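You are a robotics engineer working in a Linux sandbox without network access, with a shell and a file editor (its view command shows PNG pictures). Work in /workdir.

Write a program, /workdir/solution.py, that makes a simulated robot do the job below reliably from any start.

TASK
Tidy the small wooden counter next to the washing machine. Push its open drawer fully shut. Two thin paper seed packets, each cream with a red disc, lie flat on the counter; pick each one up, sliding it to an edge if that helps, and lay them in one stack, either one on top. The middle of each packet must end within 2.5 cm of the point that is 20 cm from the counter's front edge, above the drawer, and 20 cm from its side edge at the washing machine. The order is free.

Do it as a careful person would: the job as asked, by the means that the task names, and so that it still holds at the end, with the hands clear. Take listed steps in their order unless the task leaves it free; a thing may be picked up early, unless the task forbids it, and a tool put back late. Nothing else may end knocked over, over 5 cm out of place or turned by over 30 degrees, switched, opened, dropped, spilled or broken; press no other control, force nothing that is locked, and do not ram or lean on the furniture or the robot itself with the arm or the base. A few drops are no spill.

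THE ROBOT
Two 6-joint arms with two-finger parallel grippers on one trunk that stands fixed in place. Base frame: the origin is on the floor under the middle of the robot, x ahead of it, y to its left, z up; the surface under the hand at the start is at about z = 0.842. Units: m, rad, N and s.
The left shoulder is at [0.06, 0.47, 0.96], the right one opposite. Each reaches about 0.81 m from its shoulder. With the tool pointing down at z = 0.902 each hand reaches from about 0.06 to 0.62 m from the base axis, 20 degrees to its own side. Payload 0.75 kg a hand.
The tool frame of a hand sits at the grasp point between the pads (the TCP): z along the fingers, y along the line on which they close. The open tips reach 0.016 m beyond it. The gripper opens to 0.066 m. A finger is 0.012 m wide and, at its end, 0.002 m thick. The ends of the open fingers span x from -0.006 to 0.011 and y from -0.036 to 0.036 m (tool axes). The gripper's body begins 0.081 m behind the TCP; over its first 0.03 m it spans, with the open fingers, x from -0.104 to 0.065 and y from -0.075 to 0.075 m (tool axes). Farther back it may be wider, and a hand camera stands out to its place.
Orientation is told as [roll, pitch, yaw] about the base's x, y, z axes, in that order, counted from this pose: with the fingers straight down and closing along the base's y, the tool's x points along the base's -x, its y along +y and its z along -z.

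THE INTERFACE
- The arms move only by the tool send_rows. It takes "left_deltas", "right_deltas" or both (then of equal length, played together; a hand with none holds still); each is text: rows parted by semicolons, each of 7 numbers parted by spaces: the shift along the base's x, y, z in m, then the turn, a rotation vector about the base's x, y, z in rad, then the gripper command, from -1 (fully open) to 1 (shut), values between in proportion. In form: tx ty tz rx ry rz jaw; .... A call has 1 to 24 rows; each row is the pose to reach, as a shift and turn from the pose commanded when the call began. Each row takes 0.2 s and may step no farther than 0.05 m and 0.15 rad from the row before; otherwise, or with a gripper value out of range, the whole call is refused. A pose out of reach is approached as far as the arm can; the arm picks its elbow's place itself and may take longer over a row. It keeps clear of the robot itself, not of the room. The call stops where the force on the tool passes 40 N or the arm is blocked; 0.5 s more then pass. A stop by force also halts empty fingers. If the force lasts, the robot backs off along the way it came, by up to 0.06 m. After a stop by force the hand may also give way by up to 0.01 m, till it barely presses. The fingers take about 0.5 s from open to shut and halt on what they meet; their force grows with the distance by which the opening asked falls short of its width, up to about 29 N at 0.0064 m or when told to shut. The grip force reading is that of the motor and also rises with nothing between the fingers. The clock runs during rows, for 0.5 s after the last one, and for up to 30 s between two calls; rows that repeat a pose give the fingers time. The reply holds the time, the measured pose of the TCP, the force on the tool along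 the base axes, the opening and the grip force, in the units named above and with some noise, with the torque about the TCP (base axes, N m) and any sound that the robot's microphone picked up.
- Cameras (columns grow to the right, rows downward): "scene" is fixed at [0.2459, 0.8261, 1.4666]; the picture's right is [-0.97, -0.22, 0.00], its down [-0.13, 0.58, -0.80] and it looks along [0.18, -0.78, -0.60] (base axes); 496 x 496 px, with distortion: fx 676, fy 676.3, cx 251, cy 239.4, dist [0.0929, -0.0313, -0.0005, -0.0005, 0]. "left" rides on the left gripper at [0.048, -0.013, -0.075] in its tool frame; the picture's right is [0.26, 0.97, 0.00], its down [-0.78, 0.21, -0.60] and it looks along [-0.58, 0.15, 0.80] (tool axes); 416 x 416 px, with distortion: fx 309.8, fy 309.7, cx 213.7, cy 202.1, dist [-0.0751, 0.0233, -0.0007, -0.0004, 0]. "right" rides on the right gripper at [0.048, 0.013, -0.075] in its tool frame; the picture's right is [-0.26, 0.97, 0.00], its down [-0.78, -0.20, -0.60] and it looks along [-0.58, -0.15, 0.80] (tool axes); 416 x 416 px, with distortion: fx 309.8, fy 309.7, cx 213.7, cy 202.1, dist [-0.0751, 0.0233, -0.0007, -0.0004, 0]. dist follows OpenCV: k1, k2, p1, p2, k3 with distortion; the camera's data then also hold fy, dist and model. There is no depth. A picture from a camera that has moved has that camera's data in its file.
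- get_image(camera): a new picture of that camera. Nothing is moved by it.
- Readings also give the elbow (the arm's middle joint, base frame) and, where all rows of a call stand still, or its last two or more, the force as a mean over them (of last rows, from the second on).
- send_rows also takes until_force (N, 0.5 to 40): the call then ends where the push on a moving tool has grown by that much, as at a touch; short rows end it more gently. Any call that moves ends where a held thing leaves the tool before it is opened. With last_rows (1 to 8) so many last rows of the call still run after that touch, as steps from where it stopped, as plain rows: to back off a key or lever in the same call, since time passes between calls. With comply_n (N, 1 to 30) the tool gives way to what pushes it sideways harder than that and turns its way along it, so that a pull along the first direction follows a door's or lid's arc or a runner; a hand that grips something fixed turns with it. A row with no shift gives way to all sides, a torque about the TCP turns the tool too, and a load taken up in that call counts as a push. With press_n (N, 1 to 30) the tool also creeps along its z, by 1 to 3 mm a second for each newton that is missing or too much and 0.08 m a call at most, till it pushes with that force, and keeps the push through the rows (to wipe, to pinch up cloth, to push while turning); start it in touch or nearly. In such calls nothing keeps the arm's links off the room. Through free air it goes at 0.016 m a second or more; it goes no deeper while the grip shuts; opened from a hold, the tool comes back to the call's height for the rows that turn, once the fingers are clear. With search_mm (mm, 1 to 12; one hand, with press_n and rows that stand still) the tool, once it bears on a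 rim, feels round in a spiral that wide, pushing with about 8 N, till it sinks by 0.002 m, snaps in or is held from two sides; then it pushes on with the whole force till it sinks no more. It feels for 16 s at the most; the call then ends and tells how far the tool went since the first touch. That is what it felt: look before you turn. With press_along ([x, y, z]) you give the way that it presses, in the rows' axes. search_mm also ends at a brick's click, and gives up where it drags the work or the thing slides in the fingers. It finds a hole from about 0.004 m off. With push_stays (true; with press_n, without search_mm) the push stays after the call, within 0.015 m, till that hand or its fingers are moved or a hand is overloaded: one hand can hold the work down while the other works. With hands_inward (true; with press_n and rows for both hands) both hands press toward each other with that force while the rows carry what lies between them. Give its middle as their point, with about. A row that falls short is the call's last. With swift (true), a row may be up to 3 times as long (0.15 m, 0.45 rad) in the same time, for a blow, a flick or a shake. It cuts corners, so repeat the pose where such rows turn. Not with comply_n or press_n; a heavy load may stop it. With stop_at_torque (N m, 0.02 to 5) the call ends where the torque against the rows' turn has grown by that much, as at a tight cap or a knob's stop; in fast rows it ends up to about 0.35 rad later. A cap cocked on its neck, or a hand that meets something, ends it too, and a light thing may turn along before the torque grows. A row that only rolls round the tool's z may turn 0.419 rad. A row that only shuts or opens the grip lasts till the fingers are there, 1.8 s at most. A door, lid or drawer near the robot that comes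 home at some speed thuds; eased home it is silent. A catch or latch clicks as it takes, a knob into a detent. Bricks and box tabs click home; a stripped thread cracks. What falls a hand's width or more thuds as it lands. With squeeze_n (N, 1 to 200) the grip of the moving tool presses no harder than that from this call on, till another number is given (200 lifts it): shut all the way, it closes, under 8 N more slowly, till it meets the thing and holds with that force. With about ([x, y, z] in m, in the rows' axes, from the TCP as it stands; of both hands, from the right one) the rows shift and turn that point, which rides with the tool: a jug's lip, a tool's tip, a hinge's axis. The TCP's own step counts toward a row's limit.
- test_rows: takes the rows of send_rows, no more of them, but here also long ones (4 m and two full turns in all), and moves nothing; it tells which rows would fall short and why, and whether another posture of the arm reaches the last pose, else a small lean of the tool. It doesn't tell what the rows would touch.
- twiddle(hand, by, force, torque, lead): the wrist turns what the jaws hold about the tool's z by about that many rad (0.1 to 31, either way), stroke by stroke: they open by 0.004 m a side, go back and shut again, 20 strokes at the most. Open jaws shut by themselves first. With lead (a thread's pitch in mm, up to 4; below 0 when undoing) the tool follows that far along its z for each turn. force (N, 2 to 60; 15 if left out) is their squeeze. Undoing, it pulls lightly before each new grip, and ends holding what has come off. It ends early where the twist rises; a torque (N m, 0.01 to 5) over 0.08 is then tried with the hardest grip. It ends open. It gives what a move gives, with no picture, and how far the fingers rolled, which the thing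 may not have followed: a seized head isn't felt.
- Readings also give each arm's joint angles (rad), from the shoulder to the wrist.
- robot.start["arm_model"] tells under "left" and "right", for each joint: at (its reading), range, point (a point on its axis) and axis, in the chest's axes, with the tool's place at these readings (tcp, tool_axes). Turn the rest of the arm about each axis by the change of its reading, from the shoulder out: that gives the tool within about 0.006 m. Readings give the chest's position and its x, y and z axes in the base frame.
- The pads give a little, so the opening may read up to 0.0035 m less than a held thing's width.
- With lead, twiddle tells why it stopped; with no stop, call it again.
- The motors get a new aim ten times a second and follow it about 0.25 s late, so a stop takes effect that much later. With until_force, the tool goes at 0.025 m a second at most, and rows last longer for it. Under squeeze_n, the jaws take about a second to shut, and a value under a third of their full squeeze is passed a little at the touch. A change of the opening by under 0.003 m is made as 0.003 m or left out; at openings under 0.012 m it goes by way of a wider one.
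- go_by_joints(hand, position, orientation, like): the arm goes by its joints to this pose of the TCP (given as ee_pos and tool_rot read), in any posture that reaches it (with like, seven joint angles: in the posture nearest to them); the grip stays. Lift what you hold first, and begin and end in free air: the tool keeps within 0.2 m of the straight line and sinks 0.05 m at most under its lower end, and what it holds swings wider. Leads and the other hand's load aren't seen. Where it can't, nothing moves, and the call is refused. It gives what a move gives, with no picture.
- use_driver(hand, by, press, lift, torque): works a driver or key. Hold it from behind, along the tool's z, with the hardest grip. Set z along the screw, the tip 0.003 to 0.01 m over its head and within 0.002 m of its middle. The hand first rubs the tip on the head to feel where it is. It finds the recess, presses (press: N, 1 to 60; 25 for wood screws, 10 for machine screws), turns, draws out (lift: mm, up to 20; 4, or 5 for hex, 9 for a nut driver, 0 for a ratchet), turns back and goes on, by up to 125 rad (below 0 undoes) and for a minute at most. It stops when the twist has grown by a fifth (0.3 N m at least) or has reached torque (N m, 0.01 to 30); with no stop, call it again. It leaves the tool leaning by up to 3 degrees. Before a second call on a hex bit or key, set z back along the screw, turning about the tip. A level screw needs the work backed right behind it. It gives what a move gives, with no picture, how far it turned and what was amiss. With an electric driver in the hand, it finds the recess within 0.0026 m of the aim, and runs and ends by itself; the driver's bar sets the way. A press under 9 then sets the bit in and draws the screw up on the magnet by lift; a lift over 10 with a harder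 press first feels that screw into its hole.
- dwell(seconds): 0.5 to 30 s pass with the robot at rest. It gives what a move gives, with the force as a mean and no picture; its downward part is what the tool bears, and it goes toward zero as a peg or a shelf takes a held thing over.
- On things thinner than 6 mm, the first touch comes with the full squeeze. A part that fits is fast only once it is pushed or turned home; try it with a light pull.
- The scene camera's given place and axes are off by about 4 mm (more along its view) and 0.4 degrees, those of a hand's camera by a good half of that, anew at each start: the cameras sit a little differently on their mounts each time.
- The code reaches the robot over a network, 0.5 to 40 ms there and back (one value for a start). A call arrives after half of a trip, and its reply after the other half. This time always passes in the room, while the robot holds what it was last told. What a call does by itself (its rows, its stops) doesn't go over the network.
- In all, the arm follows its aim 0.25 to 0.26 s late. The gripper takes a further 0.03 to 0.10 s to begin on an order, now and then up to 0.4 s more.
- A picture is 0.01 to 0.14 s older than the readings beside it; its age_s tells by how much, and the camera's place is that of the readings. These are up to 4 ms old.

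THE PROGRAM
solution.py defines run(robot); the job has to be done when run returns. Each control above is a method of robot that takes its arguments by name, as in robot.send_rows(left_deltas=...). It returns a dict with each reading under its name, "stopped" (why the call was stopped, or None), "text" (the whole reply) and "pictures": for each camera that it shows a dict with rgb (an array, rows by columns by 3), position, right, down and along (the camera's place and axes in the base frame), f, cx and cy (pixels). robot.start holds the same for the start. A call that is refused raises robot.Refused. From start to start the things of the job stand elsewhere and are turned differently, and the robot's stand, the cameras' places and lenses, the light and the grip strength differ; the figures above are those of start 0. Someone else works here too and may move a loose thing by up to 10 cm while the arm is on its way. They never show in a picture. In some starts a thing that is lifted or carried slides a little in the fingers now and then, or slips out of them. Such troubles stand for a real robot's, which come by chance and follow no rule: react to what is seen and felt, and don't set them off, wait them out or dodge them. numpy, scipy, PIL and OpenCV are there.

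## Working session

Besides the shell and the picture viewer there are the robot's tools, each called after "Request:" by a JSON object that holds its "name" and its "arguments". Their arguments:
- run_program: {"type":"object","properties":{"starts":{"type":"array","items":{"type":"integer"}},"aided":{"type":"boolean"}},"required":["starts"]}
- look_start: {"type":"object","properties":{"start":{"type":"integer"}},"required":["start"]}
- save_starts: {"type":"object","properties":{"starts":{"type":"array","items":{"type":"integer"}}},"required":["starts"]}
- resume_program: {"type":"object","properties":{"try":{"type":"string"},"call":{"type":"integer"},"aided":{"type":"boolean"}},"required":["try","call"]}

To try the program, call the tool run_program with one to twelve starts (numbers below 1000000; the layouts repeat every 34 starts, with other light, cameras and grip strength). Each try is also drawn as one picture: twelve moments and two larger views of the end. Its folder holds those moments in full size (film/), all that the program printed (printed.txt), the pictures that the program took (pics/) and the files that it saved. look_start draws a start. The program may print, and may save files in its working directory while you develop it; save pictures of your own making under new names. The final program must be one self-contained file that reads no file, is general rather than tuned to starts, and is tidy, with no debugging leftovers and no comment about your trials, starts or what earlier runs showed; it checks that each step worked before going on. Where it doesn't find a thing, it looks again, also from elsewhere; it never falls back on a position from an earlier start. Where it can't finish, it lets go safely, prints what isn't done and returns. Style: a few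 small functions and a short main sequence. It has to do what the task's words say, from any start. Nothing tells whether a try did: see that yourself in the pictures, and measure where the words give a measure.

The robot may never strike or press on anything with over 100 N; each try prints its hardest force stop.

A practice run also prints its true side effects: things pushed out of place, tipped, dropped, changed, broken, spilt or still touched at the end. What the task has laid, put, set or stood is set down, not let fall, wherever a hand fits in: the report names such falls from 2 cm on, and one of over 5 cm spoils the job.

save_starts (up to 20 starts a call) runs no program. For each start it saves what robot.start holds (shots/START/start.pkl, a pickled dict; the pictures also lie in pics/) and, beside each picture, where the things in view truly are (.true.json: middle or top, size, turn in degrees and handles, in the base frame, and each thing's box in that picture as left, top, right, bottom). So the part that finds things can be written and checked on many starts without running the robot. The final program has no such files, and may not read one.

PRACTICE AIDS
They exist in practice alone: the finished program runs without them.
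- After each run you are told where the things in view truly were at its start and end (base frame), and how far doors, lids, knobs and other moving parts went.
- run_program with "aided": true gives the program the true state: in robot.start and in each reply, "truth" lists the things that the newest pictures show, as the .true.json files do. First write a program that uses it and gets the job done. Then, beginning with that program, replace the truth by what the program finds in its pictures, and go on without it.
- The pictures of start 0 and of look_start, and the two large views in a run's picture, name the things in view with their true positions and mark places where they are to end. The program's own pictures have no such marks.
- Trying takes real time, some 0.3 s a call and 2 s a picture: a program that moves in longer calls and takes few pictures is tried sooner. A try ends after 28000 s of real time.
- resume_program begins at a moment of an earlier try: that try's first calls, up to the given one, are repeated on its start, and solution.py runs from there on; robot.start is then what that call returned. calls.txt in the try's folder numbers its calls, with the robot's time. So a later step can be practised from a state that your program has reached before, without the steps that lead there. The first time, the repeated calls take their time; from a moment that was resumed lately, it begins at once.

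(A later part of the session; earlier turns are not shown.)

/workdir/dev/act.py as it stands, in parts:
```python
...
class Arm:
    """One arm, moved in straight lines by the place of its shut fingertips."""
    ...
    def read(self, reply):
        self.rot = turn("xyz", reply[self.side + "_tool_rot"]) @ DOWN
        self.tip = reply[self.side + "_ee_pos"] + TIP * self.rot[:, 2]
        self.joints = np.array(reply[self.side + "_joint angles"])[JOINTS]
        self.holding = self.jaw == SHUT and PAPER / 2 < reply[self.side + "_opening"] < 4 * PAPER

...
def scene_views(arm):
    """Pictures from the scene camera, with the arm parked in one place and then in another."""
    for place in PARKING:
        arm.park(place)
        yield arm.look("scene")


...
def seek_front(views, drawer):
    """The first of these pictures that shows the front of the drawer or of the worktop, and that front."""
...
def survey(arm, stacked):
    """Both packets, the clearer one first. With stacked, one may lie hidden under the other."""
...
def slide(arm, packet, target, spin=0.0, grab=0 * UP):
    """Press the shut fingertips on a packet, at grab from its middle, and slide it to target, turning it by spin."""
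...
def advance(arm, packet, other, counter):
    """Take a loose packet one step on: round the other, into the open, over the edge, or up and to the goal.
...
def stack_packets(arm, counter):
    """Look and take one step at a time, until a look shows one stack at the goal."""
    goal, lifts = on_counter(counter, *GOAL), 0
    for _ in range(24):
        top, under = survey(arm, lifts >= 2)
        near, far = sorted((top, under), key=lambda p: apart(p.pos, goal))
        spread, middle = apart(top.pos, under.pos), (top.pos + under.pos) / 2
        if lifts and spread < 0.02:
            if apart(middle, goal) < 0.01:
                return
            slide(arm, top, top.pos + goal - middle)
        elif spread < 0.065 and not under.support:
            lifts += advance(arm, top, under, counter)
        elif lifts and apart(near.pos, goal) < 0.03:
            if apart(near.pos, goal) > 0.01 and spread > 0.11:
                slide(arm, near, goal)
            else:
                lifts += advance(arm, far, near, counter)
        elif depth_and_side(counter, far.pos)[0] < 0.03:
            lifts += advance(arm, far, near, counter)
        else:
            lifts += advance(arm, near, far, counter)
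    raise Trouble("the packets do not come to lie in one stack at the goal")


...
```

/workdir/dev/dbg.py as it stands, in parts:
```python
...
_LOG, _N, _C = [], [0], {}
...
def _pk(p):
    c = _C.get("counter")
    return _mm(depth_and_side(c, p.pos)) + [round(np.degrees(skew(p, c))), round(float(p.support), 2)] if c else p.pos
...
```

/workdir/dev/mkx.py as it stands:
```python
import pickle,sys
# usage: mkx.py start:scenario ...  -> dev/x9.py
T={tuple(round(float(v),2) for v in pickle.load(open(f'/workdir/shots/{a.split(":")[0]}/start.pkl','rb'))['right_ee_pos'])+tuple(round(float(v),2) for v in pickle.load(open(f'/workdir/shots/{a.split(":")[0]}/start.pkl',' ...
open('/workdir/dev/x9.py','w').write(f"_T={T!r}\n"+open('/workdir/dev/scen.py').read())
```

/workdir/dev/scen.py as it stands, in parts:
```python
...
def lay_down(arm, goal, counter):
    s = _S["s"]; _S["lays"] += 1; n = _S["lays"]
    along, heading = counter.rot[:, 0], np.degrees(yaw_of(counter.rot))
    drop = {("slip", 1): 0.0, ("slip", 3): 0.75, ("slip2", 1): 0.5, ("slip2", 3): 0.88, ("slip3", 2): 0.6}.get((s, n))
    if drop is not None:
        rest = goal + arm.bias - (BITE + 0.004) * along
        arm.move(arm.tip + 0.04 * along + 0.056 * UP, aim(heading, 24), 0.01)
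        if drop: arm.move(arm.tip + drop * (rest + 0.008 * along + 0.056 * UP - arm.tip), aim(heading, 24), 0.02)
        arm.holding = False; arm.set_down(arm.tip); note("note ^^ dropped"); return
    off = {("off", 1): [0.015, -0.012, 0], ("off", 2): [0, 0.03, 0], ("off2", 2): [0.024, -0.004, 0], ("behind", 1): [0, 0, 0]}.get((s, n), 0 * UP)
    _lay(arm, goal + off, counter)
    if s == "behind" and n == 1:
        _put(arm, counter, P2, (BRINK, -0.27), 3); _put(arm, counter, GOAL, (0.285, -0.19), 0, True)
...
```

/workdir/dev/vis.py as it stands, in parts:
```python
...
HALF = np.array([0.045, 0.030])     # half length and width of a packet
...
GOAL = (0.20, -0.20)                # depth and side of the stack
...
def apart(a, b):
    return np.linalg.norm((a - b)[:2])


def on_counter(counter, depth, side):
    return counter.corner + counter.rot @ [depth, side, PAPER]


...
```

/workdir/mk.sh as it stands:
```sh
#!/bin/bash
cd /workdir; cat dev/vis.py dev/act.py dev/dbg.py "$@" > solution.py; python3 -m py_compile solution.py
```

```bash
cd /workdir && cp dev/final_v4.py solution.py && for d in runs/031_*; do echo $d; grep -h "scenario\|dropped\|^survey" $d/log.txt | cut -c1-110; done
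```

```text
runs/031_start14
counter scenario slip3
survey @20 [100, -327, -4, 0.99] [110, -88, -1, 0.97]
survey @26 [100, -327, -4, 0.99] [110, -88, -1, 0.97]
survey @38 [100, -327, -4, 0.99] [14, -141, 1, 0.71]
survey @53 [100, -327, -4, 1.0] [201, -195, 0, 0.98]
survey @65 [201, -195, 0, 0.99] [14, -273, 2, 0.74]
note ^^ dropped
survey @78 [148, -229, -2, 0.86] [202, -194, 1, 0.82]
survey @90 [80, -232, -1, 0.99] [202, -194, 0, 0.95]
survey @102 [202, -194, 0, 0.94] [13, -234, 2, 0.71]
survey @117 [198, -194, 0, 0.84] [202, -195, 0, 0.0]
runs/031_start3
counter scenario slip
survey @21 [100, -330, -4, 0.97] [111, -88, -1, 0.86]
survey @33 [100, -330, -4, 0.97] [11, -143, 1, 0.58]
note ^^ dropped
survey @45 [100, -330, -4, 0.96] [68, -144, 0, 0.92]
survey @57 [100, -330, -4, 0.96] [12, -146, 2, 0.67]
survey @72 [100, -330, -4, 0.96] [205, -196, -4, 0.95]
survey @84 [205, -196, -4, 0.95] [11, -273, 3, 0.66]
note ^^ dropped
survey @97 [171, -214, 0, 0.75] [206, -196, -4, 0.55]
survey @109 [79, -217, 0, 0.98] [206, -196, -5, 0.91]
survey @121 [206, -196, -5, 0.91] [13, -219, 2, 0.67]
survey @136 [202, -194, -2, 0.71] [207, -197, -2, 0.0]
runs/031_start30
counter scenario off
survey @22 [109, -90, -1, 0.99] [100, -330, -3, 0.99]
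survey @34 [100, -330, -3, 1.0] [14, -141, -1, 0.8]
survey @49 [100, -330, -3, 0.99] [212, -209, 3, 0.95]
survey @62 [100, -330, -3, 1.0] [201, -202, 3, 0.96]
survey @74 [201, -202, 2, 0.96] [13, -272, -1, 0.79]
survey @90 [192, -176, 0, 0.72] [196, -200, 0, 0.0]
survey @102 [81, -178, 0, 0.73] [85, -202, 0, 0.0]
survey @113 [83, -179, -1, 0.69] [85, -202, -1, 0.0]
survey @124 [81, -177, 1, 0.72] [84, -201, 1, 0.0]
survey @135 [83, -180, 0, 0.72] [84, -202, 0, 0.0]
survey @146 [82, -178, 0, 0.73] [85, -201, 0, 0.0]
survey @157 [84, -180, 0, 0.71] [85, -202, 0, 0.0]
survey @168 [83, -178, 0, 0.73] [84, -201, 0, 0.0]
survey @179 [84, -180, 0, 0.74] [85, -202, 0, 0.0]
survey @190 [83, -177, 2, 0.76] [84, -199, 2, 0.0]
survey @203 [82, -175, 0, 0.75] [82, -198, 0, 0.0]
survey @214 [84, -177, 0, 0.8] [83, -198, 0, 0.0]
survey @226 [82, -175, 0, 0.78] [81, -196, 0, 0.0]
survey @237 [84, -176, 0, 0.81] [83, -197, 0, 0.0]
survey @248 [83, -173, 1, 0.81] [82, -194, 1, 0.0]
survey @259 [85, -175, 0, 0.81] [84, -196, 0, 0.0]
survey @270 [87, -175, 0, 0.81] [85, -197, 0, 0.0]
survey @283 [85, -178, 1, 0.75] [86, -199, 1, 0.0]
survey @296 [83, -177, 0, 0.74] [84, -198, 0, 0.0]
runs/031_start8
counter scenario slip2
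survey @21 [101, -337, -3, 0.99] [111, -92, -1, 0.92]
survey @27 [101, -337, -3, 0.99] [111, -92, -1, 0.88]
survey @39 [101, -337, -3, 0.99] [12, -143, 0, 0.73]
note ^^ dropped
survey @53 [101, -337, -3, 0.98] [138, -170, 0, 0.92]
survey @65 [101, -337, -3, 0.99] [79, -171, 1, 0.96]
survey @77 [101, -337, -3, 0.98] [13, -175, 1, 0.64]
survey @92 [101, -337, -3, 0.99] [203, -194, -1, 0.97]
survey @104 [203, -194, -1, 0.97] [11, -269, 1, 0.71]
note ^^ dropped
survey @118 [196, -203, 0, 0.65] [203, -197, 0, 0.0]
```

```bash
cd /workdir && ls -d runs/*/log.txt | cut -d/ -f2 | cut -d_ -f1 | uniq -c | tr '\n' ' '; cat > dev/aimstat.py <<'EOF'
import re,glob,sys,ast,numpy as np
for f in sorted(sum((glob.glob(f'runs/{r}_*/log.txt') for r in sys.argv[1:]),[])):
    L=open(f).read().split('\n')
    if any('scenario' in l for l in L): continue
    bias=None; ev=[]; pend=False; seen=None; slid=[]
    for l in L:
        m=re.match(r'bias (\[.*?\]) now (\[.*?\])',l)
        if m: seen,bias=ast.literal_eval(m.group(1)),ast.literal_eval(m.group(2))
        if l.startswith('note pick True'): pend=True
        if l.startswith('note slide to [200'): slid.append(l)
        if l.startswith('survey') and pend:
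            pk=[ast.literal_eval(x) for x in re.findall(r'\[.*?\]',l)]
            p=pk[0] if ev else min(pk,key=lambda p:np.hypot(p[0]-200,p[1]+200))
            ev.append((np.array(bias[:2]),np.array(seen[:2]),np.array(p[:2])-[200,-200])); pend=False
    if len(ev)>=2:
        (b1,s1,e1),(b2,s2,e2)=ev[:2]
        print(f.split('/')[1].ljust(16),'b1',b1,'e1',e1,'b2',b2,'e2',e2,'| need',b1-e1,b2-e2,'| now',e2-e1,'same-bias',e2+b1-b2-e1,'slid' if slid else '')
EOF
python3 dev/aimstat.py 016 017 018 019 020 021 022 025 028
```

```text
      1 011       3 012       8 013       1 014       1 015       8 016      12 017       6 018       6 019       4 020       1 021       6 022       1 025       6 028       4 031 018_start26      b1 [1 1] e1 [-1 -4] b2 [0 0] e2 [-2  1] | need [2 5] [ 2 -1] | now [-1  5] same-bias [0 6] 
018_start27      b1 [-6  1] e1 [-1  0] b2 [-8  2] e2 [-9  3] | need [-5  1] [ 1 -1] | now [-8  3] same-bias [-6  2] 
018_start28      b1 [ 6 -2] e1 [4 5] b2 [ 6 -4] e2 [ 3 -1] | need [ 2 -7] [ 3 -3] | now [-1 -6] same-bias [-1 -4] 
018_start29      b1 [13 -5] e1 [4 1] b2 [13 -2] e2 [-6 11] | need [ 9 -6] [ 19 -13] | now [-10  10] same-bias [-10   7] 
018_start30      b1 [9 7] e1 [-1  2] b2 [8 5] e2 [-8 -2] | need [10  5] [16  7] | now [-7 -4] same-bias [-6 -2] 
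018_start31      b1 [ 4 10] e1 [-2 -2] b2 [5 8] e2 [-3 -2] | need [ 6 12] [ 8 10] | now [-1  0] same-bias [-2  2] 
025_start612248  b1 [ -6 -34] e1 [8 4] b2 [-10 -26] e2 [ 1 13] | need [-14 -38] [-11 -39] | now [-7  9] same-bias [-3  1] 
028_start19      b1 [-16  -8] e1 [-1  3] b2 [-14  -7] e2 [-3  3] | need [-15 -11] [-11 -10] | now [-2  0] same-bias [-4 -1] 
028_start20      b1 [1 6] e1 [-4 -3] b2 [4 6] e2 [-3  0] | need [5 9] [7 6] | now [1 3] same-bias [-2  3] 
028_start22      b1 [  2 -17] e1 [5 2] b2 [  0 -16] e2 [-1  6] | need [ -3 -19] [  1 -22] | now [-6  4] same-bias [-4  3] 
028_start23      b1 [ -4 -13] e1 [ 0 -1] b2 [ -1 -13] e2 [-1  0] | need [ -4 -12] [  0 -13] | now [-1  1] same-bias [-4  1] 
028_start25      b1 [-4 -9] e1 [0 0] b2 [ -2 -12] e2 [-2 -4] | need [-4 -9] [ 0 -8] | now [-2 -4] same-bias [-4 -1] 
028_start612248  b1 [ -7 -34] e1 [8 6] b2 [-10 -26] e2 [ 0 16] | need [-15 -40] [-10 -42] | now [-8 10] same-bias [-5  2] slid
```

```bash
cd /workdir && cp dev/act.py dev/act_v4.py && python3 - <<'EOF'
s = open('dev/act.py').read()
s = s.replace('''    goal, lifts = on_counter(counter, *GOAL), 0
''', '''    goal, lifts, snug = on_counter(counter, *GOAL), 0, 0.024
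''')
s = s.replace('''        if lifts and spread < 0.02:
            if apart(middle, goal) < 0.01:
                return
            slide(arm, top, top.pos + goal - middle)
        elif spread < 0.065 and not under.support:
            lifts += advance(arm, top, under, counter)
''', '''        if lifts and spread < snug:
            if apart(middle, goal) < 0.01 and apart(far.pos, goal) < 0.02:
                return
            slide(arm, top, top.pos + goal - middle, grab=middle - top.pos)
        elif spread < 0.065 and not under.support:
            lifts += advance(arm, top, under, counter)
            snug += 0.012   # packets that overlap well may slide as one; then a looser stack has to do
''')
open('dev/act.py', 'w').write(s)
t = open('dev/scen.py').read()
t = t.replace('("behind", 1): [0, 0, 0]}', '("behind", 1): [0, 0, 0], ("o1", 2): [0, 0.021, 0], ("o2", 2): [0, 0.032, 0], ("o3", 2): [0, -0.038, 0], ("o4", 2): [0.03, 0.022, 0], ("o5", 2): [-0.026, 0, 0], ("o6", 2): [0.036, -0.003, 0]}')
open('dev/scen.py', 'w').write(t)
EOF
diff dev/act_v4.py dev/act.py; python3 dev/mkx.py 30:off 3:o1 8:o2 14:o3 20:o4 23:o5 26:o6 && ./mk.sh dev/x9.py
```

```text
309c309
<     goal, lifts = on_counter(counter, *GOAL), 0
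---
>     goal, lifts, snug = on_counter(counter, *GOAL), 0, 0.024
314,315c314,315
<         if lifts and spread < 0.02:
<             if apart(middle, goal) < 0.01:
---
>         if lifts and spread < snug:
>             if apart(middle, goal) < 0.01 and apart(far.pos, goal) < 0.02:
317c317
<             slide(arm, top, top.pos + goal - middle)
---
>             slide(arm, top, top.pos + goal - middle, grab=middle - top.pos)
319a320
>             snug += 0.012   # packets that overlap well may slide as one; then a looser stack has to do
```

Request:
{"name": "run_program", "arguments": {"starts": [30,3,8,14,20,23,26], "aided": true}}

```text
start 30: the program ran to its end; ended at 512 s after 316 calls; force stops 1, the hardest at 40 N; side effects: none; picture: runs/032_start30/film.png
truly, at the start (base frame, m): soap cupboard drawer middle [0.52, -0.02, 0.735], slid to 0.12 (shut 0.0, open 0.336); seed packet middle [0.58, 0.23, 0.856], its own corners [[0.625, 0.199, 0.855], [0.625, 0.259, 0.855], [0.536, 0.261, 0.855], [0.535, 0.201, 0.855]], 100% lying open; folding top top [0.7, -0.02, 0.855], turned -90.0 degrees; seed packet middle [0.57, -0.01, 0.856], its own corners [[0.613, -0.042, 0.855], [0.617, 0.017, 0.855], [0.527, 0.023, 0.855], [0.523, -0.037, 0.855]], 100% lying open; second peg jaw middle [0.537, -0.218, 0.869], turned to -0.0 degrees (shut 0.0, open 9.0); third peg jaw middle [0.569, -0.197, 0.869], turned to -0.0 degrees (shut 0.0, open 9.0); blue clothes peg middle [0.569, -0.199, 0.862], turned 79.0 degrees; laundry soap bar middle [0.42, -0.155, 0.724], turned -86.0 degrees; laundry soap bar middle [0.421, -0.059, 0.724], turned -94.0 degrees; seventh peg jaw middle [0.576, -0.25, 0.869], turned to -0.0 degrees (shut 0.0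, open 9.0); wooden clothes peg middle [0.575, -0.252, 0.862], turned 57.0 degrees; sixth peg jaw middle [0.611, -0.21, 0.869], turned to -0.0 degrees (shut 0.0, open 9.0); red clothes peg middle [0.611, -0.212, 0.862], turned 104.0 degrees; laundry soap bar middle [0.421, 0.133, 0.724], turned -87.0 degrees; peg basket middle [0.616, -0.23, 0.88], turned -87.0 degrees; ninth peg jaw middle [0.628, -0.207, 0.869], turned to -0.0 degrees (shut 0.0, open 9.0)
truly, at the end (base frame, m): soap cupboard drawer middle [0.64, -0.02, 0.735], slid to -0.0 (shut 0.0, open 0.336); seed packet middle [0.546, 0.134, 0.856], its own corners [[0.591, 0.103, 0.855], [0.591, 0.163, 0.855], [0.501, 0.164, 0.855], [0.501, 0.104, 0.855]], 100% lying open; folding top top [0.7, -0.02, 0.855], turned -90.0 degrees; seed packet middle [0.534, 0.169, 0.856], its own corners [[0.575, 0.133, 0.856], [0.583, 0.193, 0.855], [0.494, 0.204, 0.855], [0.486, 0.144, 0.855]], 100% lying open; second peg jaw middle [0.537, -0.218, 0.869], turned to -0.0 degrees (shut 0.0, open 9.0); third peg jaw middle [0.569, -0.197, 0.869], turned to -0.0 degrees (shut 0.0, open 9.0); seventh peg jaw middle [0.576, -0.25, 0.869], turned to -0.0 degrees (shut 0.0, open 9.0); wooden clothes peg middle [0.575, -0.252, 0.862], turned 57.0 degrees; sixth peg jaw middle [0.611, -0.21, 0.869], turned to -0.0 degrees (shut 0.0, open 9.0); peg basket middle [0.616, -0.23, 0.88], turned -87.0 degrees; fifth peg jaw middle [0.616, -0.271, 0.869], turned to -0.0 degrees (shut 0.0, open 9.0); yellow clothes peg middle [0.618, -0.272, 0.862], turned 164.0 degrees; ninth peg jaw middle [0.628, -0.207, 0.869], turned to -0.0 degrees (shut 0.0, open 9.0); first peg jaw middle [0.661, -0.247, 0.869], turned to -0.0 degrees (shut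 0.0, open 9.0); red clothes peg middle [0.662, -0.249, 0.862], turned 109.0 degrees
truly, parts that move: soap cupboard drawer slides from 0 (shut) to 336 (open) mm: 120 at the start, -0 to 120 on the way, -0 at the end; second peg jaw turns from 0 (shut) to 9 (open) degrees: -0 at the start, -0 to -0 on the way, -0 at the end; third peg jaw turns from 0 (shut) to 9 (open) degrees: -0 at the start, -0 to -0 on the way, -0 at the end; seventh peg jaw turns from 0 (shut) to 9 (open) degrees: -0 at the start, -0 to -0 on the way, -0 at the end; sixth peg jaw turns from 0 (shut) to 9 (open) degrees: -0 at the start, -0 to -0 on the way, -0 at the end; ninth peg jaw turns from 0 (shut) to 9 (open) degrees: -0 at the start, -0 to -0 on the way, -0 at the end; washing machine start button slides from 0 (shut) to 2 (open) mm: -0 at the start, -0 to -0 on the way, -0 at the end; fifth peg jaw turns from 0 (shut) to 9 (open) degrees: -0 at the start, -0 to -0 on the way, -0 at the end
Not done: stacking the seed packets (the packets do not come to lie in one stack at the goal).

start 3: the program ran to its end; ended at 219 s after 118 calls; force stops 1, the hardest at 48 N; side effects: none; picture: runs/032_start3/film.png
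truly, at the start (base frame, m): soap cupboard drawer middle [0.47, -0.02, 0.735], slid to 0.12 (shut 0.0, open 0.336); seed packet middle [0.53, 0.23, 0.856], its own corners [[0.575, 0.199, 0.855], [0.576, 0.259, 0.855], [0.486, 0.261, 0.855], [0.485, 0.201, 0.855]], 100% lying open; folding top top [0.65, -0.02, 0.855], turned -90.0 degrees; seed packet middle [0.52, -0.01, 0.856], its own corners [[0.563, -0.042, 0.855], [0.567, 0.017, 0.855], [0.477, 0.022, 0.855], [0.473, -0.037, 0.855]], 100% lying open; laundry soap bar middle [0.371, 0.133, 0.724], turned -88.0 degrees; laundry soap bar middle [0.371, 0.231, 0.724], turned -88.0 degrees; laundry soap bar middle [0.369, 0.037, 0.724], turned -86.0 degrees; laundry soap bar middle [0.37, -0.155, 0.724], turned -86.0 degrees; laundry soap bar middle [0.371, -0.059, 0.724], turned -94.0 degrees; washing machine start button middle [0.334, 0.395, 0.76], slid to -0.0 (shut 0.0, open 0.002)
truly, at the end (base frame, m): soap cupboard drawer middle [0.59, -0.02, 0.735], slid to -0.0 (shut 0.0, open 0.336); seed packet middle [0.621, 0.121, 0.856], its own corners [[0.666, 0.091, 0.855], [0.666, 0.151, 0.855], [0.576, 0.152, 0.855], [0.576, 0.092, 0.855]], 100% lying open; folding top top [0.65, -0.02, 0.855], turned -90.0 degrees; seed packet middle [0.62, 0.128, 0.856], its own corners [[0.664, 0.096, 0.856], [0.666, 0.156, 0.855], [0.576, 0.159, 0.855], [0.574, 0.099, 0.856]], 100% lying open; second peg jaw middle [0.667, -0.218, 0.869], turned to -0.0 degrees (shut 0.0, open 9.0)
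truly, parts that move: soap cupboard drawer slides from 0 (shut) to 336 (open) mm: 120 at the start, -0 to 120 on the way, -0 at the end; washing machine start button slides from 0 (shut) to 2 (open) mm: -0 at the start, -0 to -0 on the way, -0 at the end; second peg jaw turns from 0 (shut) to 9 (open) degrees: -0 at the start, -0 to -0 on the way, -0 at the end; third peg jaw turns from 0 (shut) to 9 (open) degrees: -0 at the start, -0 to -0 on the way, -0 at the end; sixth peg jaw turns from 0 (shut) to 9 (open) degrees: -0 at the start, -0 to -0 on the way, -0 at the end; ninth peg jaw turns from 0 (shut) to 9 (open) degrees: -0 at the start, -0 to -0 on the way, -0 at the end; seventh peg jaw turns from 0 (shut) to 9 (open) degrees: -0 at the start, -0 to -0 on the way, -0 at the end
Done: the drawer is shut and the seed packets lie stacked at the goal.

start 8: the program ran to its end; ended at 471 s after 299 calls; force stops 1, the hardest at 45 N; side effects: none; picture: runs/032_start8/film.png
truly, at the start (base frame, m): soap cupboard drawer middle [0.52, 0.03, 0.735], slid to 0.12 (shut 0.0, open 0.336); seed packet middle [0.58, 0.28, 0.856], its own corners [[0.625, 0.249, 0.855], [0.626, 0.309, 0.855], [0.536, 0.311, 0.855], [0.535, 0.251, 0.855]], 100% lying open; folding top top [0.7, 0.03, 0.855], turned -90.0 degrees; seed packet middle [0.57, 0.04, 0.856], its own corners [[0.613, 0.008, 0.855], [0.617, 0.067, 0.855], [0.527, 0.072, 0.855], [0.523, 0.013, 0.855]], 100% lying open; laundry soap bar middle [0.42, -0.105, 0.724], turned -86.0 degrees; laundry soap bar middle [0.421, -0.009, 0.724], turned -94.0 degrees; laundry soap bar middle [0.419, 0.087, 0.724], turned -86.0 degrees; laundry soap bar middle [0.421, 0.183, 0.724],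 turned -88.0 degrees; laundry soap bar middle [0.421, 0.281, 0.724], turned -88.0 degrees; second peg jaw middle [0.745, -0.168, 0.869], turned to -0.0 degrees (shut 0.0, open 9.0); wooden clothes peg middle [0.745, -0.166, 0.862], turned -110.0 degrees; washing machine start button middle [0.384, 0.445, 0.76], slid to -0.0 (shut 0.0, open 0.002)
truly, at the end (base frame, m): soap cupboard drawer middle [0.64, 0.03, 0.735], slid to 0.0 (shut 0.0, open 0.336); seed packet middle [0.548, 0.187, 0.856], its own corners [[0.593, 0.157, 0.855], [0.593, 0.217, 0.855], [0.503, 0.216, 0.855], [0.504, 0.156, 0.857]], 100% lying open; folding top top [0.7, 0.03, 0.855], turned -90.0 degrees; seed packet middle [0.535, 0.226, 0.856], its own corners [[0.57, 0.185, 0.856], [0.587, 0.242, 0.855], [0.501, 0.268, 0.855], [0.484, 0.21, 0.855]], 100% lying open
truly, parts that move: soap cupboard drawer slides from 0 (shut) to 336 (open) mm: 120 at the start, -0 to 120 on the way, 0 at the end; second peg jaw turns from 0 (shut) to 9 (open) degrees: -0 at the start, -0 to -0 on the way, -0 at the end; washing machine start button slides from 0 (shut) to 2 (open) mm: -0 at the start, -0 to -0 on the way, -0 at the end; washing machine power button slides from 0 (shut) to 2 (open) mm: -0 at the start, -0 to -0 on the way, -0 at the end; soap cupboard left door turns from 0 (shut) to 92 (open) degrees: 0 at the start, 0 to 0 on the way, 0 at the end; third peg jaw turns from 0 (shut) to 9 (open) degrees: -0 at the start, -0 to -0 on the way, -0 at the end; sixth peg jaw turns from 0 (shut) to 9 (open) degrees: -0 at the start, -0 to -0 on the way, -0 at the end; ninth peg jaw turns from 0 (shut) to 9 (open) degrees: -0 at the start, -0 to -0 on the way, -0 at the end
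Not done: stacking the seed packets (the packets do not come to lie in one stack at the goal).

start 14: the program ran to its end; ended at 391 s after 236 calls; force stops 1, the hardest at 52 N; side effects: none; picture: runs/032_start14/film.png
truly, at the start (base frame, m): soap cupboard drawer middle [0.47, -0.02, 0.735], slid to 0.12 (shut 0.0, open 0.336); seed packet middle [0.53, 0.23, 0.856], its own corners [[0.575, 0.199, 0.855], [0.576, 0.259, 0.855], [0.486, 0.261, 0.855], [0.485, 0.201, 0.855]], 100% lying open; folding top top [0.65, -0.02, 0.855], turned -90.0 degrees; seed packet middle [0.52, -0.01, 0.856], its own corners [[0.563, -0.042, 0.855], [0.567, 0.017, 0.855], [0.477, 0.022, 0.855], [0.473, -0.037, 0.855]], 100% lying open; second peg jaw middle [0.484, -0.218, 0.869], turned to -0.0 degrees (shut 0.0, open 9.0); wooden clothes peg middle [0.484, -0.216, 0.862], turned -110.0 degrees; third peg jaw middle [0.516, -0.197, 0.869], turned to -0.0 degrees (shut 0.0, open 9.0); blue clothes peg middle [0.516, -0.199, 0.862], turned 79.0 degrees; laundry soap bar middle [0.371, 0.133, 0.724], turned -88.0 degrees; laundry soap bar middle [0.371, 0.231, 0.724], turned -88.0 degrees; laundry soap bar middle [0.371, -0.059, 0.724], turned -94.0 degrees; laundry soap bar middle [0.369, 0.037, 0.724], turned -86.0 degrees; seventh peg jaw middle [0.523, -0.25, 0.869], turned to -0.0 degrees (shut 0.0, open 9.0); wooden clothes peg middle [0.522, -0.252, 0.862], turned 57.0 degrees; laundry soap bar middle [0.37, -0.155, 0.724], turned -86.0 degrees; sixth peg jaw middle [0.558, -0.21, 0.869], turned to -0.0 degrees (shut 0.0, open 9.0)
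truly, at the end (base frame, m): soap cupboard drawer middle [0.59, -0.02, 0.735], slid to -0.0 (shut 0.0, open 0.336); seed packet middle [0.621, 0.134, 0.856], its own corners [[0.666, 0.104, 0.855], [0.666, 0.164, 0.855], [0.576, 0.165, 0.855], [0.576, 0.105, 0.855]], 100% lying open; folding top top [0.65, -0.02, 0.855], turned -90.0 degrees; seed packet middle [0.616, 0.101, 0.856], its own corners [[0.66, 0.069, 0.855], [0.662, 0.129, 0.856], [0.572, 0.133, 0.855], [0.57, 0.073, 0.855]], 100% lying open; second peg jaw middle [0.484, -0.218, 0.869], turned to -0.0 degrees (shut 0.0, open 9.0); wooden clothes peg middle [0.484, -0.216, 0.862], turned -110.0 degrees; third peg jaw middle [0.516, -0.197, 0.869], turned to -0.0 degrees (shut 0.0, open 9.0); seventh peg jaw middle [0.523, -0.25, 0.869], turned to -0.0 degrees (shut 0.0, open 9.0); wooden clothes peg middle [0.522, -0.252, 0.862], turned 57.0 degrees; sixth peg jaw middle [0.558, -0.21, 0.869], turned to -0.0 degrees (shut 0.0, open 9.0); red clothes peg middle [0.558, -0.213, 0.862], turned 104.0 degrees; peg basket middle [0.563, -0.23, 0.88], turned -87.0 degrees; fifth peg jaw middle [0.563, -0.271, 0.869], turned to -0.0 degrees (shut 0.0, open 9.0); yellow clothes peg middle [0.565, -0.272, 0.862], turned 164.0 degrees; ninth peg jaw middle [0.575, -0.207, 0.869], turned to -0.0 degrees (shut 0.0, open 9.0); wooden clothes peg middle [0.575, -0.205, 0.862], turned -77.0 degrees
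truly, parts that move: soap cupboard drawer slides from 0 (shut) to 336 (open) mm: 120 at the start, -0 to 120 on the way, -0 at the end; second peg jaw turns from 0 (shut) to 9 (open) degrees: -0 at the start, -0 to -0 on the way, -0 at the end; third peg jaw turns from 0 (shut) to 9 (open) degrees: -0 at the start, -0 to -0 on the way, -0 at the end; seventh peg jaw turns from 0 (shut) to 9 (open) degrees: -0 at the start, -0 to -0 on the way, -0 at the end; sixth peg jaw turns from 0 (shut) to 9 (open) degrees: -0 at the start, -0 to -0 on the way, -0 at the end; washing machine start button slides from 0 (shut) to 2 (open) mm: -0 at the start, -0 to -0 on the way, -0 at the end; fifth peg jaw turns from 0 (shut) to 9 (open) degrees: -0 at the start, -0 to -0 on the way, -0 at the end; ninth peg jaw turns from 0 (shut) to 9 (open) degrees: -0 at the start, -0 to -0 on the way, -0 at the end
Done: the drawer is shut and the seed packets lie stacked at the goal.

start 20: the program ran to its end; ended at 254 s after 135 calls; force stops 1, the hardest at 40 N; side effects: none; picture: runs/032_start20/film.png
truly, at the start (base frame, m): soap cupboard drawer middle [0.47, -0.02, 0.735], slid to 0.12 (shut 0.0, open 0.336); seed packet middle [0.53, 0.23, 0.856], its own corners [[0.575, 0.199, 0.855], [0.575, 0.259, 0.855], [0.486, 0.261, 0.855], [0.485, 0.201, 0.855]], 100% lying open; folding top top [0.65, -0.02, 0.855], turned -90.0 degrees; seed packet middle [0.52, -0.01, 0.856], its own corners [[0.563, -0.042, 0.855], [0.567, 0.017, 0.855], [0.477, 0.023, 0.855], [0.473, -0.037, 0.855]], 100% lying open; laundry soap bar middle [0.37, -0.155, 0.724], turned -86.0 degrees; laundry soap bar middle [0.371, -0.059, 0.724], turned -94.0 degrees;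 second peg jaw middle [0.593, -0.218, 0.869], turned to -0.0 degrees (shut 0.0, open 9.0); wooden clothes peg middle [0.593, -0.216, 0.862], turned -110.0 degrees; laundry soap bar middle [0.369, 0.037, 0.724], turned -86.0 degrees; third peg jaw middle [0.625, -0.197, 0.869], turned to -0.0 degrees (shut 0.0, open 9.0); blue clothes peg middle [0.625, -0.199, 0.862], turned 79.0 degrees; seventh peg jaw middle [0.632, -0.25, 0.869], turned to -0.0 degrees (shut 0.0, open 9.0); wooden clothes peg middle [0.631, -0.252, 0.862], turned 57.0 degrees; sixth peg jaw middle [0.667, -0.21, 0.869], turned to -0.0 degrees (shut 0.0, open 9.0); laundry soap bar middle [0.371, 0.133, 0.724], turned -87.0 degrees; red clothes peg middle [0.667, -0.212, 0.862], turned 104.0 degrees
truly, at the end (base frame, m): soap cupboard drawer middle [0.59, -0.02, 0.735], slid to -0.0 (shut 0.0, open 0.336); seed packet middle [0.616, 0.119, 0.856], its own corners [[0.661, 0.09, 0.855], [0.661, 0.15, 0.855], [0.571, 0.149, 0.855], [0.571, 0.089, 0.855]], 100% lying open; folding top top [0.65, -0.02, 0.855], turned -90.0 degrees; seed packet middle [0.614, 0.12, 0.856], its own corners [[0.658, 0.089, 0.855], [0.66, 0.149, 0.855], [0.57, 0.151, 0.855], [0.569, 0.091, 0.855]], 100% lying open; second peg jaw middle [0.593, -0.218, 0.869], turned to -0.0 degrees (shut 0.0, open 9.0); wooden clothes peg middle [0.593, -0.216, 0.862], turned -110.0 degrees; third peg jaw middle [0.625, -0.197, 0.869], turned to -0.0 degrees (shut 0.0, open 9.0); blue clothes peg middle [0.625, -0.199, 0.862], turned 79.0 degrees; seventh peg jaw middle [0.632, -0.25, 0.869], turned to -0.0 degrees (shut 0.0, open 9.0)
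truly, parts that move: soap cupboard drawer slides from 0 (shut) to 336 (open) mm: 120 at the start, -0 to 120 on the way, -0 at the end; second peg jaw turns from 0 (shut) to 9 (open) degrees: -0 at the start, -0 to -0 on the way, -0 at the end; third peg jaw turns from 0 (shut) to 9 (open) degrees: -0 at the start, -0 to -0 on the way, -0 at the end; seventh peg jaw turns from 0 (shut) to 9 (open) degrees: -0 at the start, -0 to -0 on the way, -0 at the end; sixth peg jaw turns from 0 (shut) to 9 (open) degrees: -0 at the start, -0 to -0 on the way, -0 at the end; washing machine start button slides from 0 (shut) to 2 (open) mm: -0 at the start, -0 to -0 on the way, -0 at the end; ninth peg jaw turns from 0 (shut) to 9 (open) degrees: -0 at the start, -0 to -0 on the way, -0 at the end; fourth peg jaw turns from 0 (shut) to 9 (open) degrees: -0 at the start, -0 to -0 on the way, -0 at the end
Done: the drawer is shut and the seed packets lie stacked at the goal.

start 23: the program ran to its end; ended at 202 s after 107 calls; force stops 1, the hardest at 40 N; side effects: none; picture: runs/032_start23/film.png
truly, at the start (base frame, m): soap cupboard drawer middle [0.47, -0.02, 0.735], slid to 0.12 (shut 0.0, open 0.336); seed packet middle [0.53, 0.23, 0.856], its own corners [[0.575, 0.199, 0.855], [0.576, 0.259, 0.855], [0.486, 0.261, 0.855], [0.485, 0.201, 0.855]], 100% lying open; folding top top [0.65, -0.02, 0.855], turned -90.0 degrees; seed packet middle [0.52, -0.01, 0.856], its own corners [[0.563, -0.042, 0.855], [0.567, 0.017, 0.855], [0.477, 0.022, 0.855], [0.473, -0.037, 0.855]], 100% lying open; laundry soap bar middle [0.371, 0.133, 0.724], turned -88.0 degrees; laundry soap bar middle [0.371, 0.231, 0.724], turned -88.0 degrees;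 laundry soap bar middle [0.37, -0.155, 0.724], turned -86.0 degrees; laundry soap bar middle [0.371, -0.059, 0.724], turned -94.0 degrees; laundry soap bar middle [0.369, 0.037, 0.724], turned -86.0 degrees; second peg jaw middle [0.627, -0.218, 0.869], turned to -0.0 degrees (shut 0.0, open 9.0); washing machine start button middle [0.334, 0.395, 0.76], slid to -0.0 (shut 0.0, open 0.002); third peg jaw middle [0.659, -0.197, 0.869], turned to -0.0 degrees (shut 0.0, open 9.0); blue clothes peg middle [0.659, -0.199, 0.862], turned 79.0 degrees; seventh peg jaw middle [0.666, -0.25, 0.869], turned to -0.0 degrees (shut 0.0, open 9.0); wooden clothes peg middle [0.665, -0.252, 0.862], turned 57.0 degrees; sixth peg jaw middle [0.701, -0.21, 0.869], turned to -0.0 degrees (shut 0.0, open 9.0)
truly, at the end (base frame, m): soap cupboard drawer middle [0.59, -0.02, 0.735], slid to -0.0 (shut 0.0, open 0.336); seed packet middle [0.634, 0.12, 0.856], its own corners [[0.681, 0.093, 0.855], [0.676, 0.153, 0.855], [0.587, 0.147, 0.855], [0.591, 0.087, 0.855]], 100% lying open; folding top top [0.65, -0.02, 0.855], turned -90.0 degrees; seed packet middle [0.605, 0.119, 0.856], its own corners [[0.649, 0.089, 0.855], [0.65, 0.149, 0.856], [0.56, 0.149, 0.855], [0.559, 0.089, 0.855]], 100% lying open; second peg jaw middle [0.627, -0.218, 0.869], turned to -0.0 degrees (shut 0.0, open 9.0); third peg jaw middle [0.659, -0.197, 0.869], turned to -0.0 degrees (shut 0.0, open 9.0)
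truly, parts that move: soap cupboard drawer slides from 0 (shut) to 336 (open) mm: 120 at the start, -0 to 120 on the way, -0 at the end; second peg jaw turns from 0 (shut) to 9 (open) degrees: -0 at the start, -0 to -0 on the way, -0 at the end; washing machine start button slides from 0 (shut) to 2 (open) mm: -0 at the start, -0 to -0 on the way, -0 at the end; third peg jaw turns from 0 (shut) to 9 (open) degrees: -0 at the start, -0 to -0 on the way, -0 at the end; seventh peg jaw turns from 0 (shut) to 9 (open) degrees: -0 at the start, -0 to -0 on the way, -0 at the end; sixth peg jaw turns from 0 (shut) to 9 (open) degrees: -0 at the start, -0 to -0 on the way, -0 at the end; ninth peg jaw turns from 0 (shut) to 9 (open) degrees: -0 at the start, -0 to -0 on the way, -0 at the end; fourth peg jaw turns from 0 (shut) to 9 (open) degrees: -0 at the start, -0 to -0 on the way, -0 at the end
Done: the drawer is shut and the seed packets lie stacked at the goal.

start 26: the program ran to its end; ended at 350 s after 196 calls; force stops 1, the hardest at 40 N; side effects: none; picture: runs/032_start26/film.png
truly, at the start (base frame, m): soap cupboard drawer middle [0.47, -0.02, 0.735], slid to 0.12 (shut 0.0, open 0.336); seed packet middle [0.53, 0.23, 0.856], its own corners [[0.575, 0.199, 0.855], [0.576, 0.259, 0.855], [0.486, 0.261, 0.855], [0.485, 0.201, 0.855]], 100% lying open; folding top top [0.65, -0.02, 0.855], turned -90.0 degrees; seed packet middle [0.52, -0.01, 0.856], its own corners [[0.563, -0.042, 0.855], [0.567, 0.017, 0.855], [0.477, 0.022, 0.855], [0.473, -0.037, 0.855]], 100% lying open; laundry soap bar middle [0.371, 0.231, 0.724], turned -88.0 degrees; laundry soap bar middle [0.371, 0.133, 0.724], turned -88.0 degrees;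 washing machine start button middle [0.334, 0.395, 0.76], slid to -0.0 (shut 0.0, open 0.002); second peg jaw middle [0.551, -0.184, 0.869], turned to -0.0 degrees (shut 0.0, open 9.0); laundry soap bar middle [0.371, -0.059, 0.724], turned -94.0 degrees; laundry soap bar middle [0.37, -0.155, 0.724], turned -86.0 degrees; laundry soap bar middle [0.369, 0.037, 0.724], turned -86.0 degrees; third peg jaw middle [0.583, -0.163, 0.869], turned to -0.0 degrees (shut 0.0, open 9.0); blue clothes peg middle [0.583, -0.165, 0.862], turned 79.0 degrees; seventh peg jaw middle [0.59, -0.216, 0.869], turned to -0.0 degrees (shut 0.0, open 9.0); wooden clothes peg middle [0.589, -0.218, 0.862], turned 57.0 degrees; sixth peg jaw middle [0.625, -0.176, 0.869], turned to -0.0 degrees (shut 0.0, open 9.0)
truly, at the end (base frame, m): soap cupboard drawer middle [0.59, -0.02, 0.735], slid to -0.0 (shut 0.0, open 0.336); seed packet middle [0.621, 0.121, 0.856], its own corners [[0.667, 0.093, 0.855], [0.664, 0.153, 0.855], [0.574, 0.149, 0.855], [0.577, 0.089, 0.855]], 100% lying open; folding top top [0.65, -0.02, 0.855], turned -90.0 degrees; seed packet middle [0.617, 0.121, 0.856], its own corners [[0.663, 0.092, 0.855], [0.661, 0.152, 0.856], [0.571, 0.15, 0.856], [0.573, 0.09, 0.855]], 100% lying open; second peg jaw middle [0.551, -0.184, 0.869], turned to -0.0 degrees (shut 0.0, open 9.0); third peg jaw middle [0.583, -0.163, 0.869], turned to -0.0 degrees (shut 0.0, open 9.0); blue clothes peg middle [0.583, -0.165, 0.862], turned 79.0 degrees; seventh peg jaw middle [0.59, -0.216, 0.869], turned to -0.0 degrees (shut 0.0, open 9.0); sixth peg jaw middle [0.625, -0.176, 0.869], turned to -0.0 degrees (shut 0.0, open 9.0); red clothes peg middle [0.625, -0.179, 0.862],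 turned 104.0 degrees; peg basket middle [0.63, -0.196, 0.88], turned -87.0 degrees; fifth peg jaw middle [0.63, -0.237, 0.869], turned to -0.0 degrees (shut 0.0, open 9.0); yellow clothes peg middle [0.632, -0.238, 0.862], turned 164.0 degrees; ninth peg jaw middle [0.642, -0.173, 0.869], turned to -0.0 degrees (shut 0.0, open 9.0); wooden clothes peg middle [0.642, -0.171, 0.862], turned -77.0 degrees
truly, parts that move: soap cupboard drawer slides from 0 (shut) to 336 (open) mm: 120 at the start, -0 to 120 on the way, -0 at the end; washing machine start button slides from 0 (shut) to 2 (open) mm: -0 at the start, -0 to -0 on the way, -0 at the end; second peg jaw turns from 0 (shut) to 9 (open) degrees: -0 at the start, -0 to -0 on the way, -0 at the end; third peg jaw turns from 0 (shut) to 9 (open) degrees: -0 at the start, -0 to -0 on the way, -0 at the end; seventh peg jaw turns from 0 (shut) to 9 (open) degrees: -0 at the start, -0 to -0 on the way, -0 at the end; sixth peg jaw turns from 0 (shut) to 9 (open) degrees: -0 at the start, -0 to -0 on the way, -0 at the end; soap cupboard left door turns from 0 (shut) to 92 (open) degrees: 0 at the start, 0 to 0 on the way, 0 at the end; ninth peg jaw turns from 0 (shut) to 9 (open) degrees: -0 at the start, -0 to -0 on the way, -0 at the end
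Done: the drawer is shut and the seed packets lie stacked at the goal.
```

```bash
cd /workdir && cp dev/final_v4.py solution.py && for d in runs/032_*; do echo $d; grep -h "scenario\|dropped\|^survey" $d/log.txt | cut -c1-110 | awk 'NR==1||NR>4'; done
```

```text
runs/032_start14
counter scenario o3
survey @55 [100, -327, -4, 1.0] [199, -197, -2, 0.96]
survey @67 [199, -197, -2, 0.96] [15, -273, 2, 0.74]
survey @84 [198, -233, 1, 0.8] [199, -197, -2, 0.64]
survey @99 [77, -230, -1, 0.79] [79, -194, -4, 0.66]
survey @110 [75, -229, 1, 0.76] [78, -194, 1, 0.6]
survey @121 [75, -230, 1, 0.75] [80, -196, 1, 0.58]
survey @132 [76, -231, -1, 0.75] [81, -198, 0, 0.57]
survey @143 [74, -230, 1, 0.74] [80, -196, 1, 0.57]
survey @154 [74, -230, 1, 0.73] [81, -198, 0, 0.55]
survey @165 [74, -230, 1, 0.74] [83, -199, 0, 0.54]
survey @176 [73, -229, 3, 0.75] [83, -198, 1, 0.54]
survey @187 [73, -229, 3, 0.75] [84, -199, 0, 0.52]
survey @198 [73, -229, 3, 0.75] [85, -200, -1, 0.5]
survey @209 [71, -227, 5, 0.75] [82, -199, 5, 0.0]
survey @222 [80, -228, -1, 0.75] [84, -196, 0, 0.57]
survey @236 [195, -216, -2, 0.75] [201, -184, -1, 0.58]
runs/032_start20
counter scenario o4
survey @54 [100, -330, -3, 0.99] [196, -200, 1, 0.99]
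survey @66 [196, -200, 1, 0.99] [14, -272, 0, 0.73]
survey @81 [230, -177, 1, 0.77] [195, -201, 1, 0.0]
survey @94 [196, -200, 1, 0.99] [212, -90, 1, 0.97]
survey @108 [196, -200, 1, 0.99] [77, -138, 0, 0.99]
survey @120 [196, -200, 1, 0.99] [13, -141, 1, 0.72]
survey @135 [194, -199, 0, 0.89] [194, -201, 0, 0.0]
runs/032_start23
counter scenario o5
survey @54 [100, -331, -4, 1.0] [198, -201, 1, 0.97]
survey @66 [198, -201, 1, 0.97] [15, -271, 1, 0.74]
survey @81 [174, -201, 1, 0.9] [203, -201, 1, 0.0]
survey @93 [81, -203, -1, 0.88] [110, -204, -1, 0.0]
survey @107 [185, -201, 0, 0.85] [214, -201, 0, 0.0]
runs/032_start26
counter scenario o6
survey @55 [101, -331, -3, 1.0] [198, -200, 1, 0.99]
survey @67 [198, -200, 1, 0.98] [13, -273, 1, 0.75]
survey @85 [237, -202, 1, 0.81] [196, -203, 1, 0.0]
survey @91 [237, -201, 1, 0.82] [196, -203, 1, 0.0]
survey @104 [189, -172, 13, 0.94] [217, -93, 2, 0.92]
survey @116 [78, -174, 0, 0.95] [217, -92, 2, 0.92]
survey @130 [78, -174, 0, 0.94] [194, -63, 0, 0.86]
survey @142 [194, -63, 0, 0.84] [11, -175, 1, 0.74]
survey @157 [198, -199, -2, 0.95] [194, -63, 0, 0.9]
survey @169 [76, -145, -1, 0.97] [198, -199, -2, 0.95]
survey @181 [198, -199, -2, 0.96] [12, -148, 1, 0.74]
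survey @196 [199, -198, 1, 0.77] [201, -200, 1, 0.0]
runs/032_start3
counter scenario o1
survey @61 [202, -198, 0, 0.97] [12, -272, 3, 0.7]
survey @76 [201, -174, -1, 0.76] [201, -200, -1, 0.0]
survey @90 [202, -198, 0, 0.98] [78, -172, 1, 0.96]
survey @102 [202, -198, 0, 0.97] [12, -175, 1, 0.68]
survey @118 [201, -192, -2, 0.75] [201, -200, -2, 0.0]
runs/032_start30
counter scenario off
survey @64 [100, -330, -3, 0.98] [200, -202, 3, 0.96]
survey @76 [200, -202, 3, 0.95] [14, -271, -1, 0.78]
survey @91 [195, -171, 1, 0.72] [200, -202, 3, 0.56]
survey @103 [81, -174, 0, 0.74] [87, -204, 3, 0.58]
survey @117 [74, -170, -4, 0.75] [79, -200, -1, 0.57]
survey @129 [72, -168, -4, 0.75] [77, -199, -1, 0.57]
survey @141 [71, -166, -4, 0.75] [76, -197, -1, 0.57]
survey @153 [70, -165, -4, 0.75] [75, -196, -1, 0.58]
survey @165 [70, -164, -5, 0.74] [75, -196, -1, 0.58]
survey @177 [69, -163, -5, 0.75] [74, -195, -1, 0.58]
survey @189 [68, -161, -5, 0.76] [75, -193, 0, 0.58]
survey @200 [69, -161, -3, 0.75] [76, -193, 0, 0.58]
survey @211 [71, -163, -2, 0.76] [79, -195, 0, 0.58]
survey @222 [72, -164, -1, 0.75] [81, -197, 0, 0.6]
survey @233 [72, -165, 0, 0.77] [81, -197, -1, 0.58]
survey @245 [71, -163, -1, 0.77] [79, -196, -1, 0.58]
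survey @257 [70, -161, -2, 0.75] [78, -193, -1, 0.58]
survey @269 [68, -159, -3, 0.75] [77, -191, 0, 0.58]
survey @280 [68, -158, -3, 0.76] [77, -191, -1, 0.58]
survey @292 [66, -156, -5, 0.76] [74, -189, 0, 0.58]
survey @304 [65, -154, -6, 0.75] [73, -187, -1, 0.59]
runs/032_start8
counter scenario o2
survey @54 [101, -337, -3, 0.99] [204, -197, -1, 0.85]
survey @66 [204, -197, -1, 0.84] [11, -270, 1, 0.71]
survey @81 [199, -157, 0, 0.74] [204, -196, -2, 0.52]
survey @93 [78, -160, 0, 0.72] [90, -197, 6, 0.55]
survey @105 [73, -158, -6, 0.7] [81, -196, 0, 0.55]
survey @116 [70, -156, -9, 0.74] [79, -195, 0, 0.56]
survey @127 [71, -156, -8, 0.72] [81, -195, 0, 0.56]
survey @139 [69, -155, -10, 0.72] [78, -194, 0, 0.55]
survey @150 [68, -155, -11, 0.75] [80, -194, -1, 0.56]
survey @162 [66, -153, -14, 0.74] [77, -192, 0, 0.55]
survey @173 [65, -152, -15, 0.74] [80, -192, 0, 0.58]
survey @184 [65, -151, -15, 0.73] [80, -191, 0, 0.54]
survey @196 [65, -150, -17, 0.73] [78, -190, 0, 0.52]
survey @207 [65, -150, -16, 0.71] [79, -190, -1, 0.54]
survey @219 [64, -149, -18, 0.74] [76, -188, -1, 0.57]
survey @231 [62, -147, -21, 0.73] [73, -186, -1, 0.53]
survey @244 [64, -147, -19, 0.7] [77, -186, 0, 0.57]
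survey @255 [66, -148, -16, 0.73] [80, -187, 0, 0.56]
survey @267 [64, -147, -20, 0.71] [76, -185, 0, 0.56]
survey @278 [65, -147, -18, 0.7] [78, -186, 0, 0.56]
survey @289 [66, -147, -16, 0.74] [80, -187, 0, 0.57]
```

```bash
cd /workdir && cat > dev/x13.py <<'EOF'
def square_up(arm, top, under):
    offset = ((top.pos - under.pos) @ top.rot)[:2]
    axis = np.argmax(abs(offset))
    outward = top.rot[:, axis] * np.sign(offset[axis])
    slide(arm, top, top.pos - (abs(offset[axis]) + 0.008) * outward, grab=(HALF[axis] + 0.012) * outward)
def _run(robot):
    arm = Arm(robot, "left")
    _, counter = seek_front(scene_views(arm), False); _C["counter"] = counter
    for _ in range(5):
        top, under = survey(arm, True)
        print(_pk(top), _pk(under))
        if apart(top.pos, under.pos) < 0.012: break
        square_up(arm, top, under)
EOF
./mk.sh dev/x13.py; for s in 30 8 14 23 26 20; do echo -n "$s: "; grep -n get_image runs/032_start$s/calls.txt | cut -d: -f2 | cut -d' ' -f1 | tr '\n' ' ' | cut -c1-70; done
```

```text
30: 5 20 22 25 34 37 51 54 64 67 76 79 91 94 103 106 117 120 129 132 141 1
8: 5 19 21 24 27 30 39 42 54 57 66 69 81 84 93 96 105 108 116 119 127 130
14: 5 19 21 24 27 30 39 42 55 58 67 70 84 87 99 102 110 113 121 124 132 13
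23: 5 19 21 24 27 30 39 42 54 57 66 69 81 84 93 96 107 
26: 5 20 22 25 28 31 40 43 55 58 67 70 85 88 91 94 104 107 116 119 130 133
20: 5 19 21 24 27 30 39 42 54 57 66 69 81 84 94 97 108 111 120 123 135 
```

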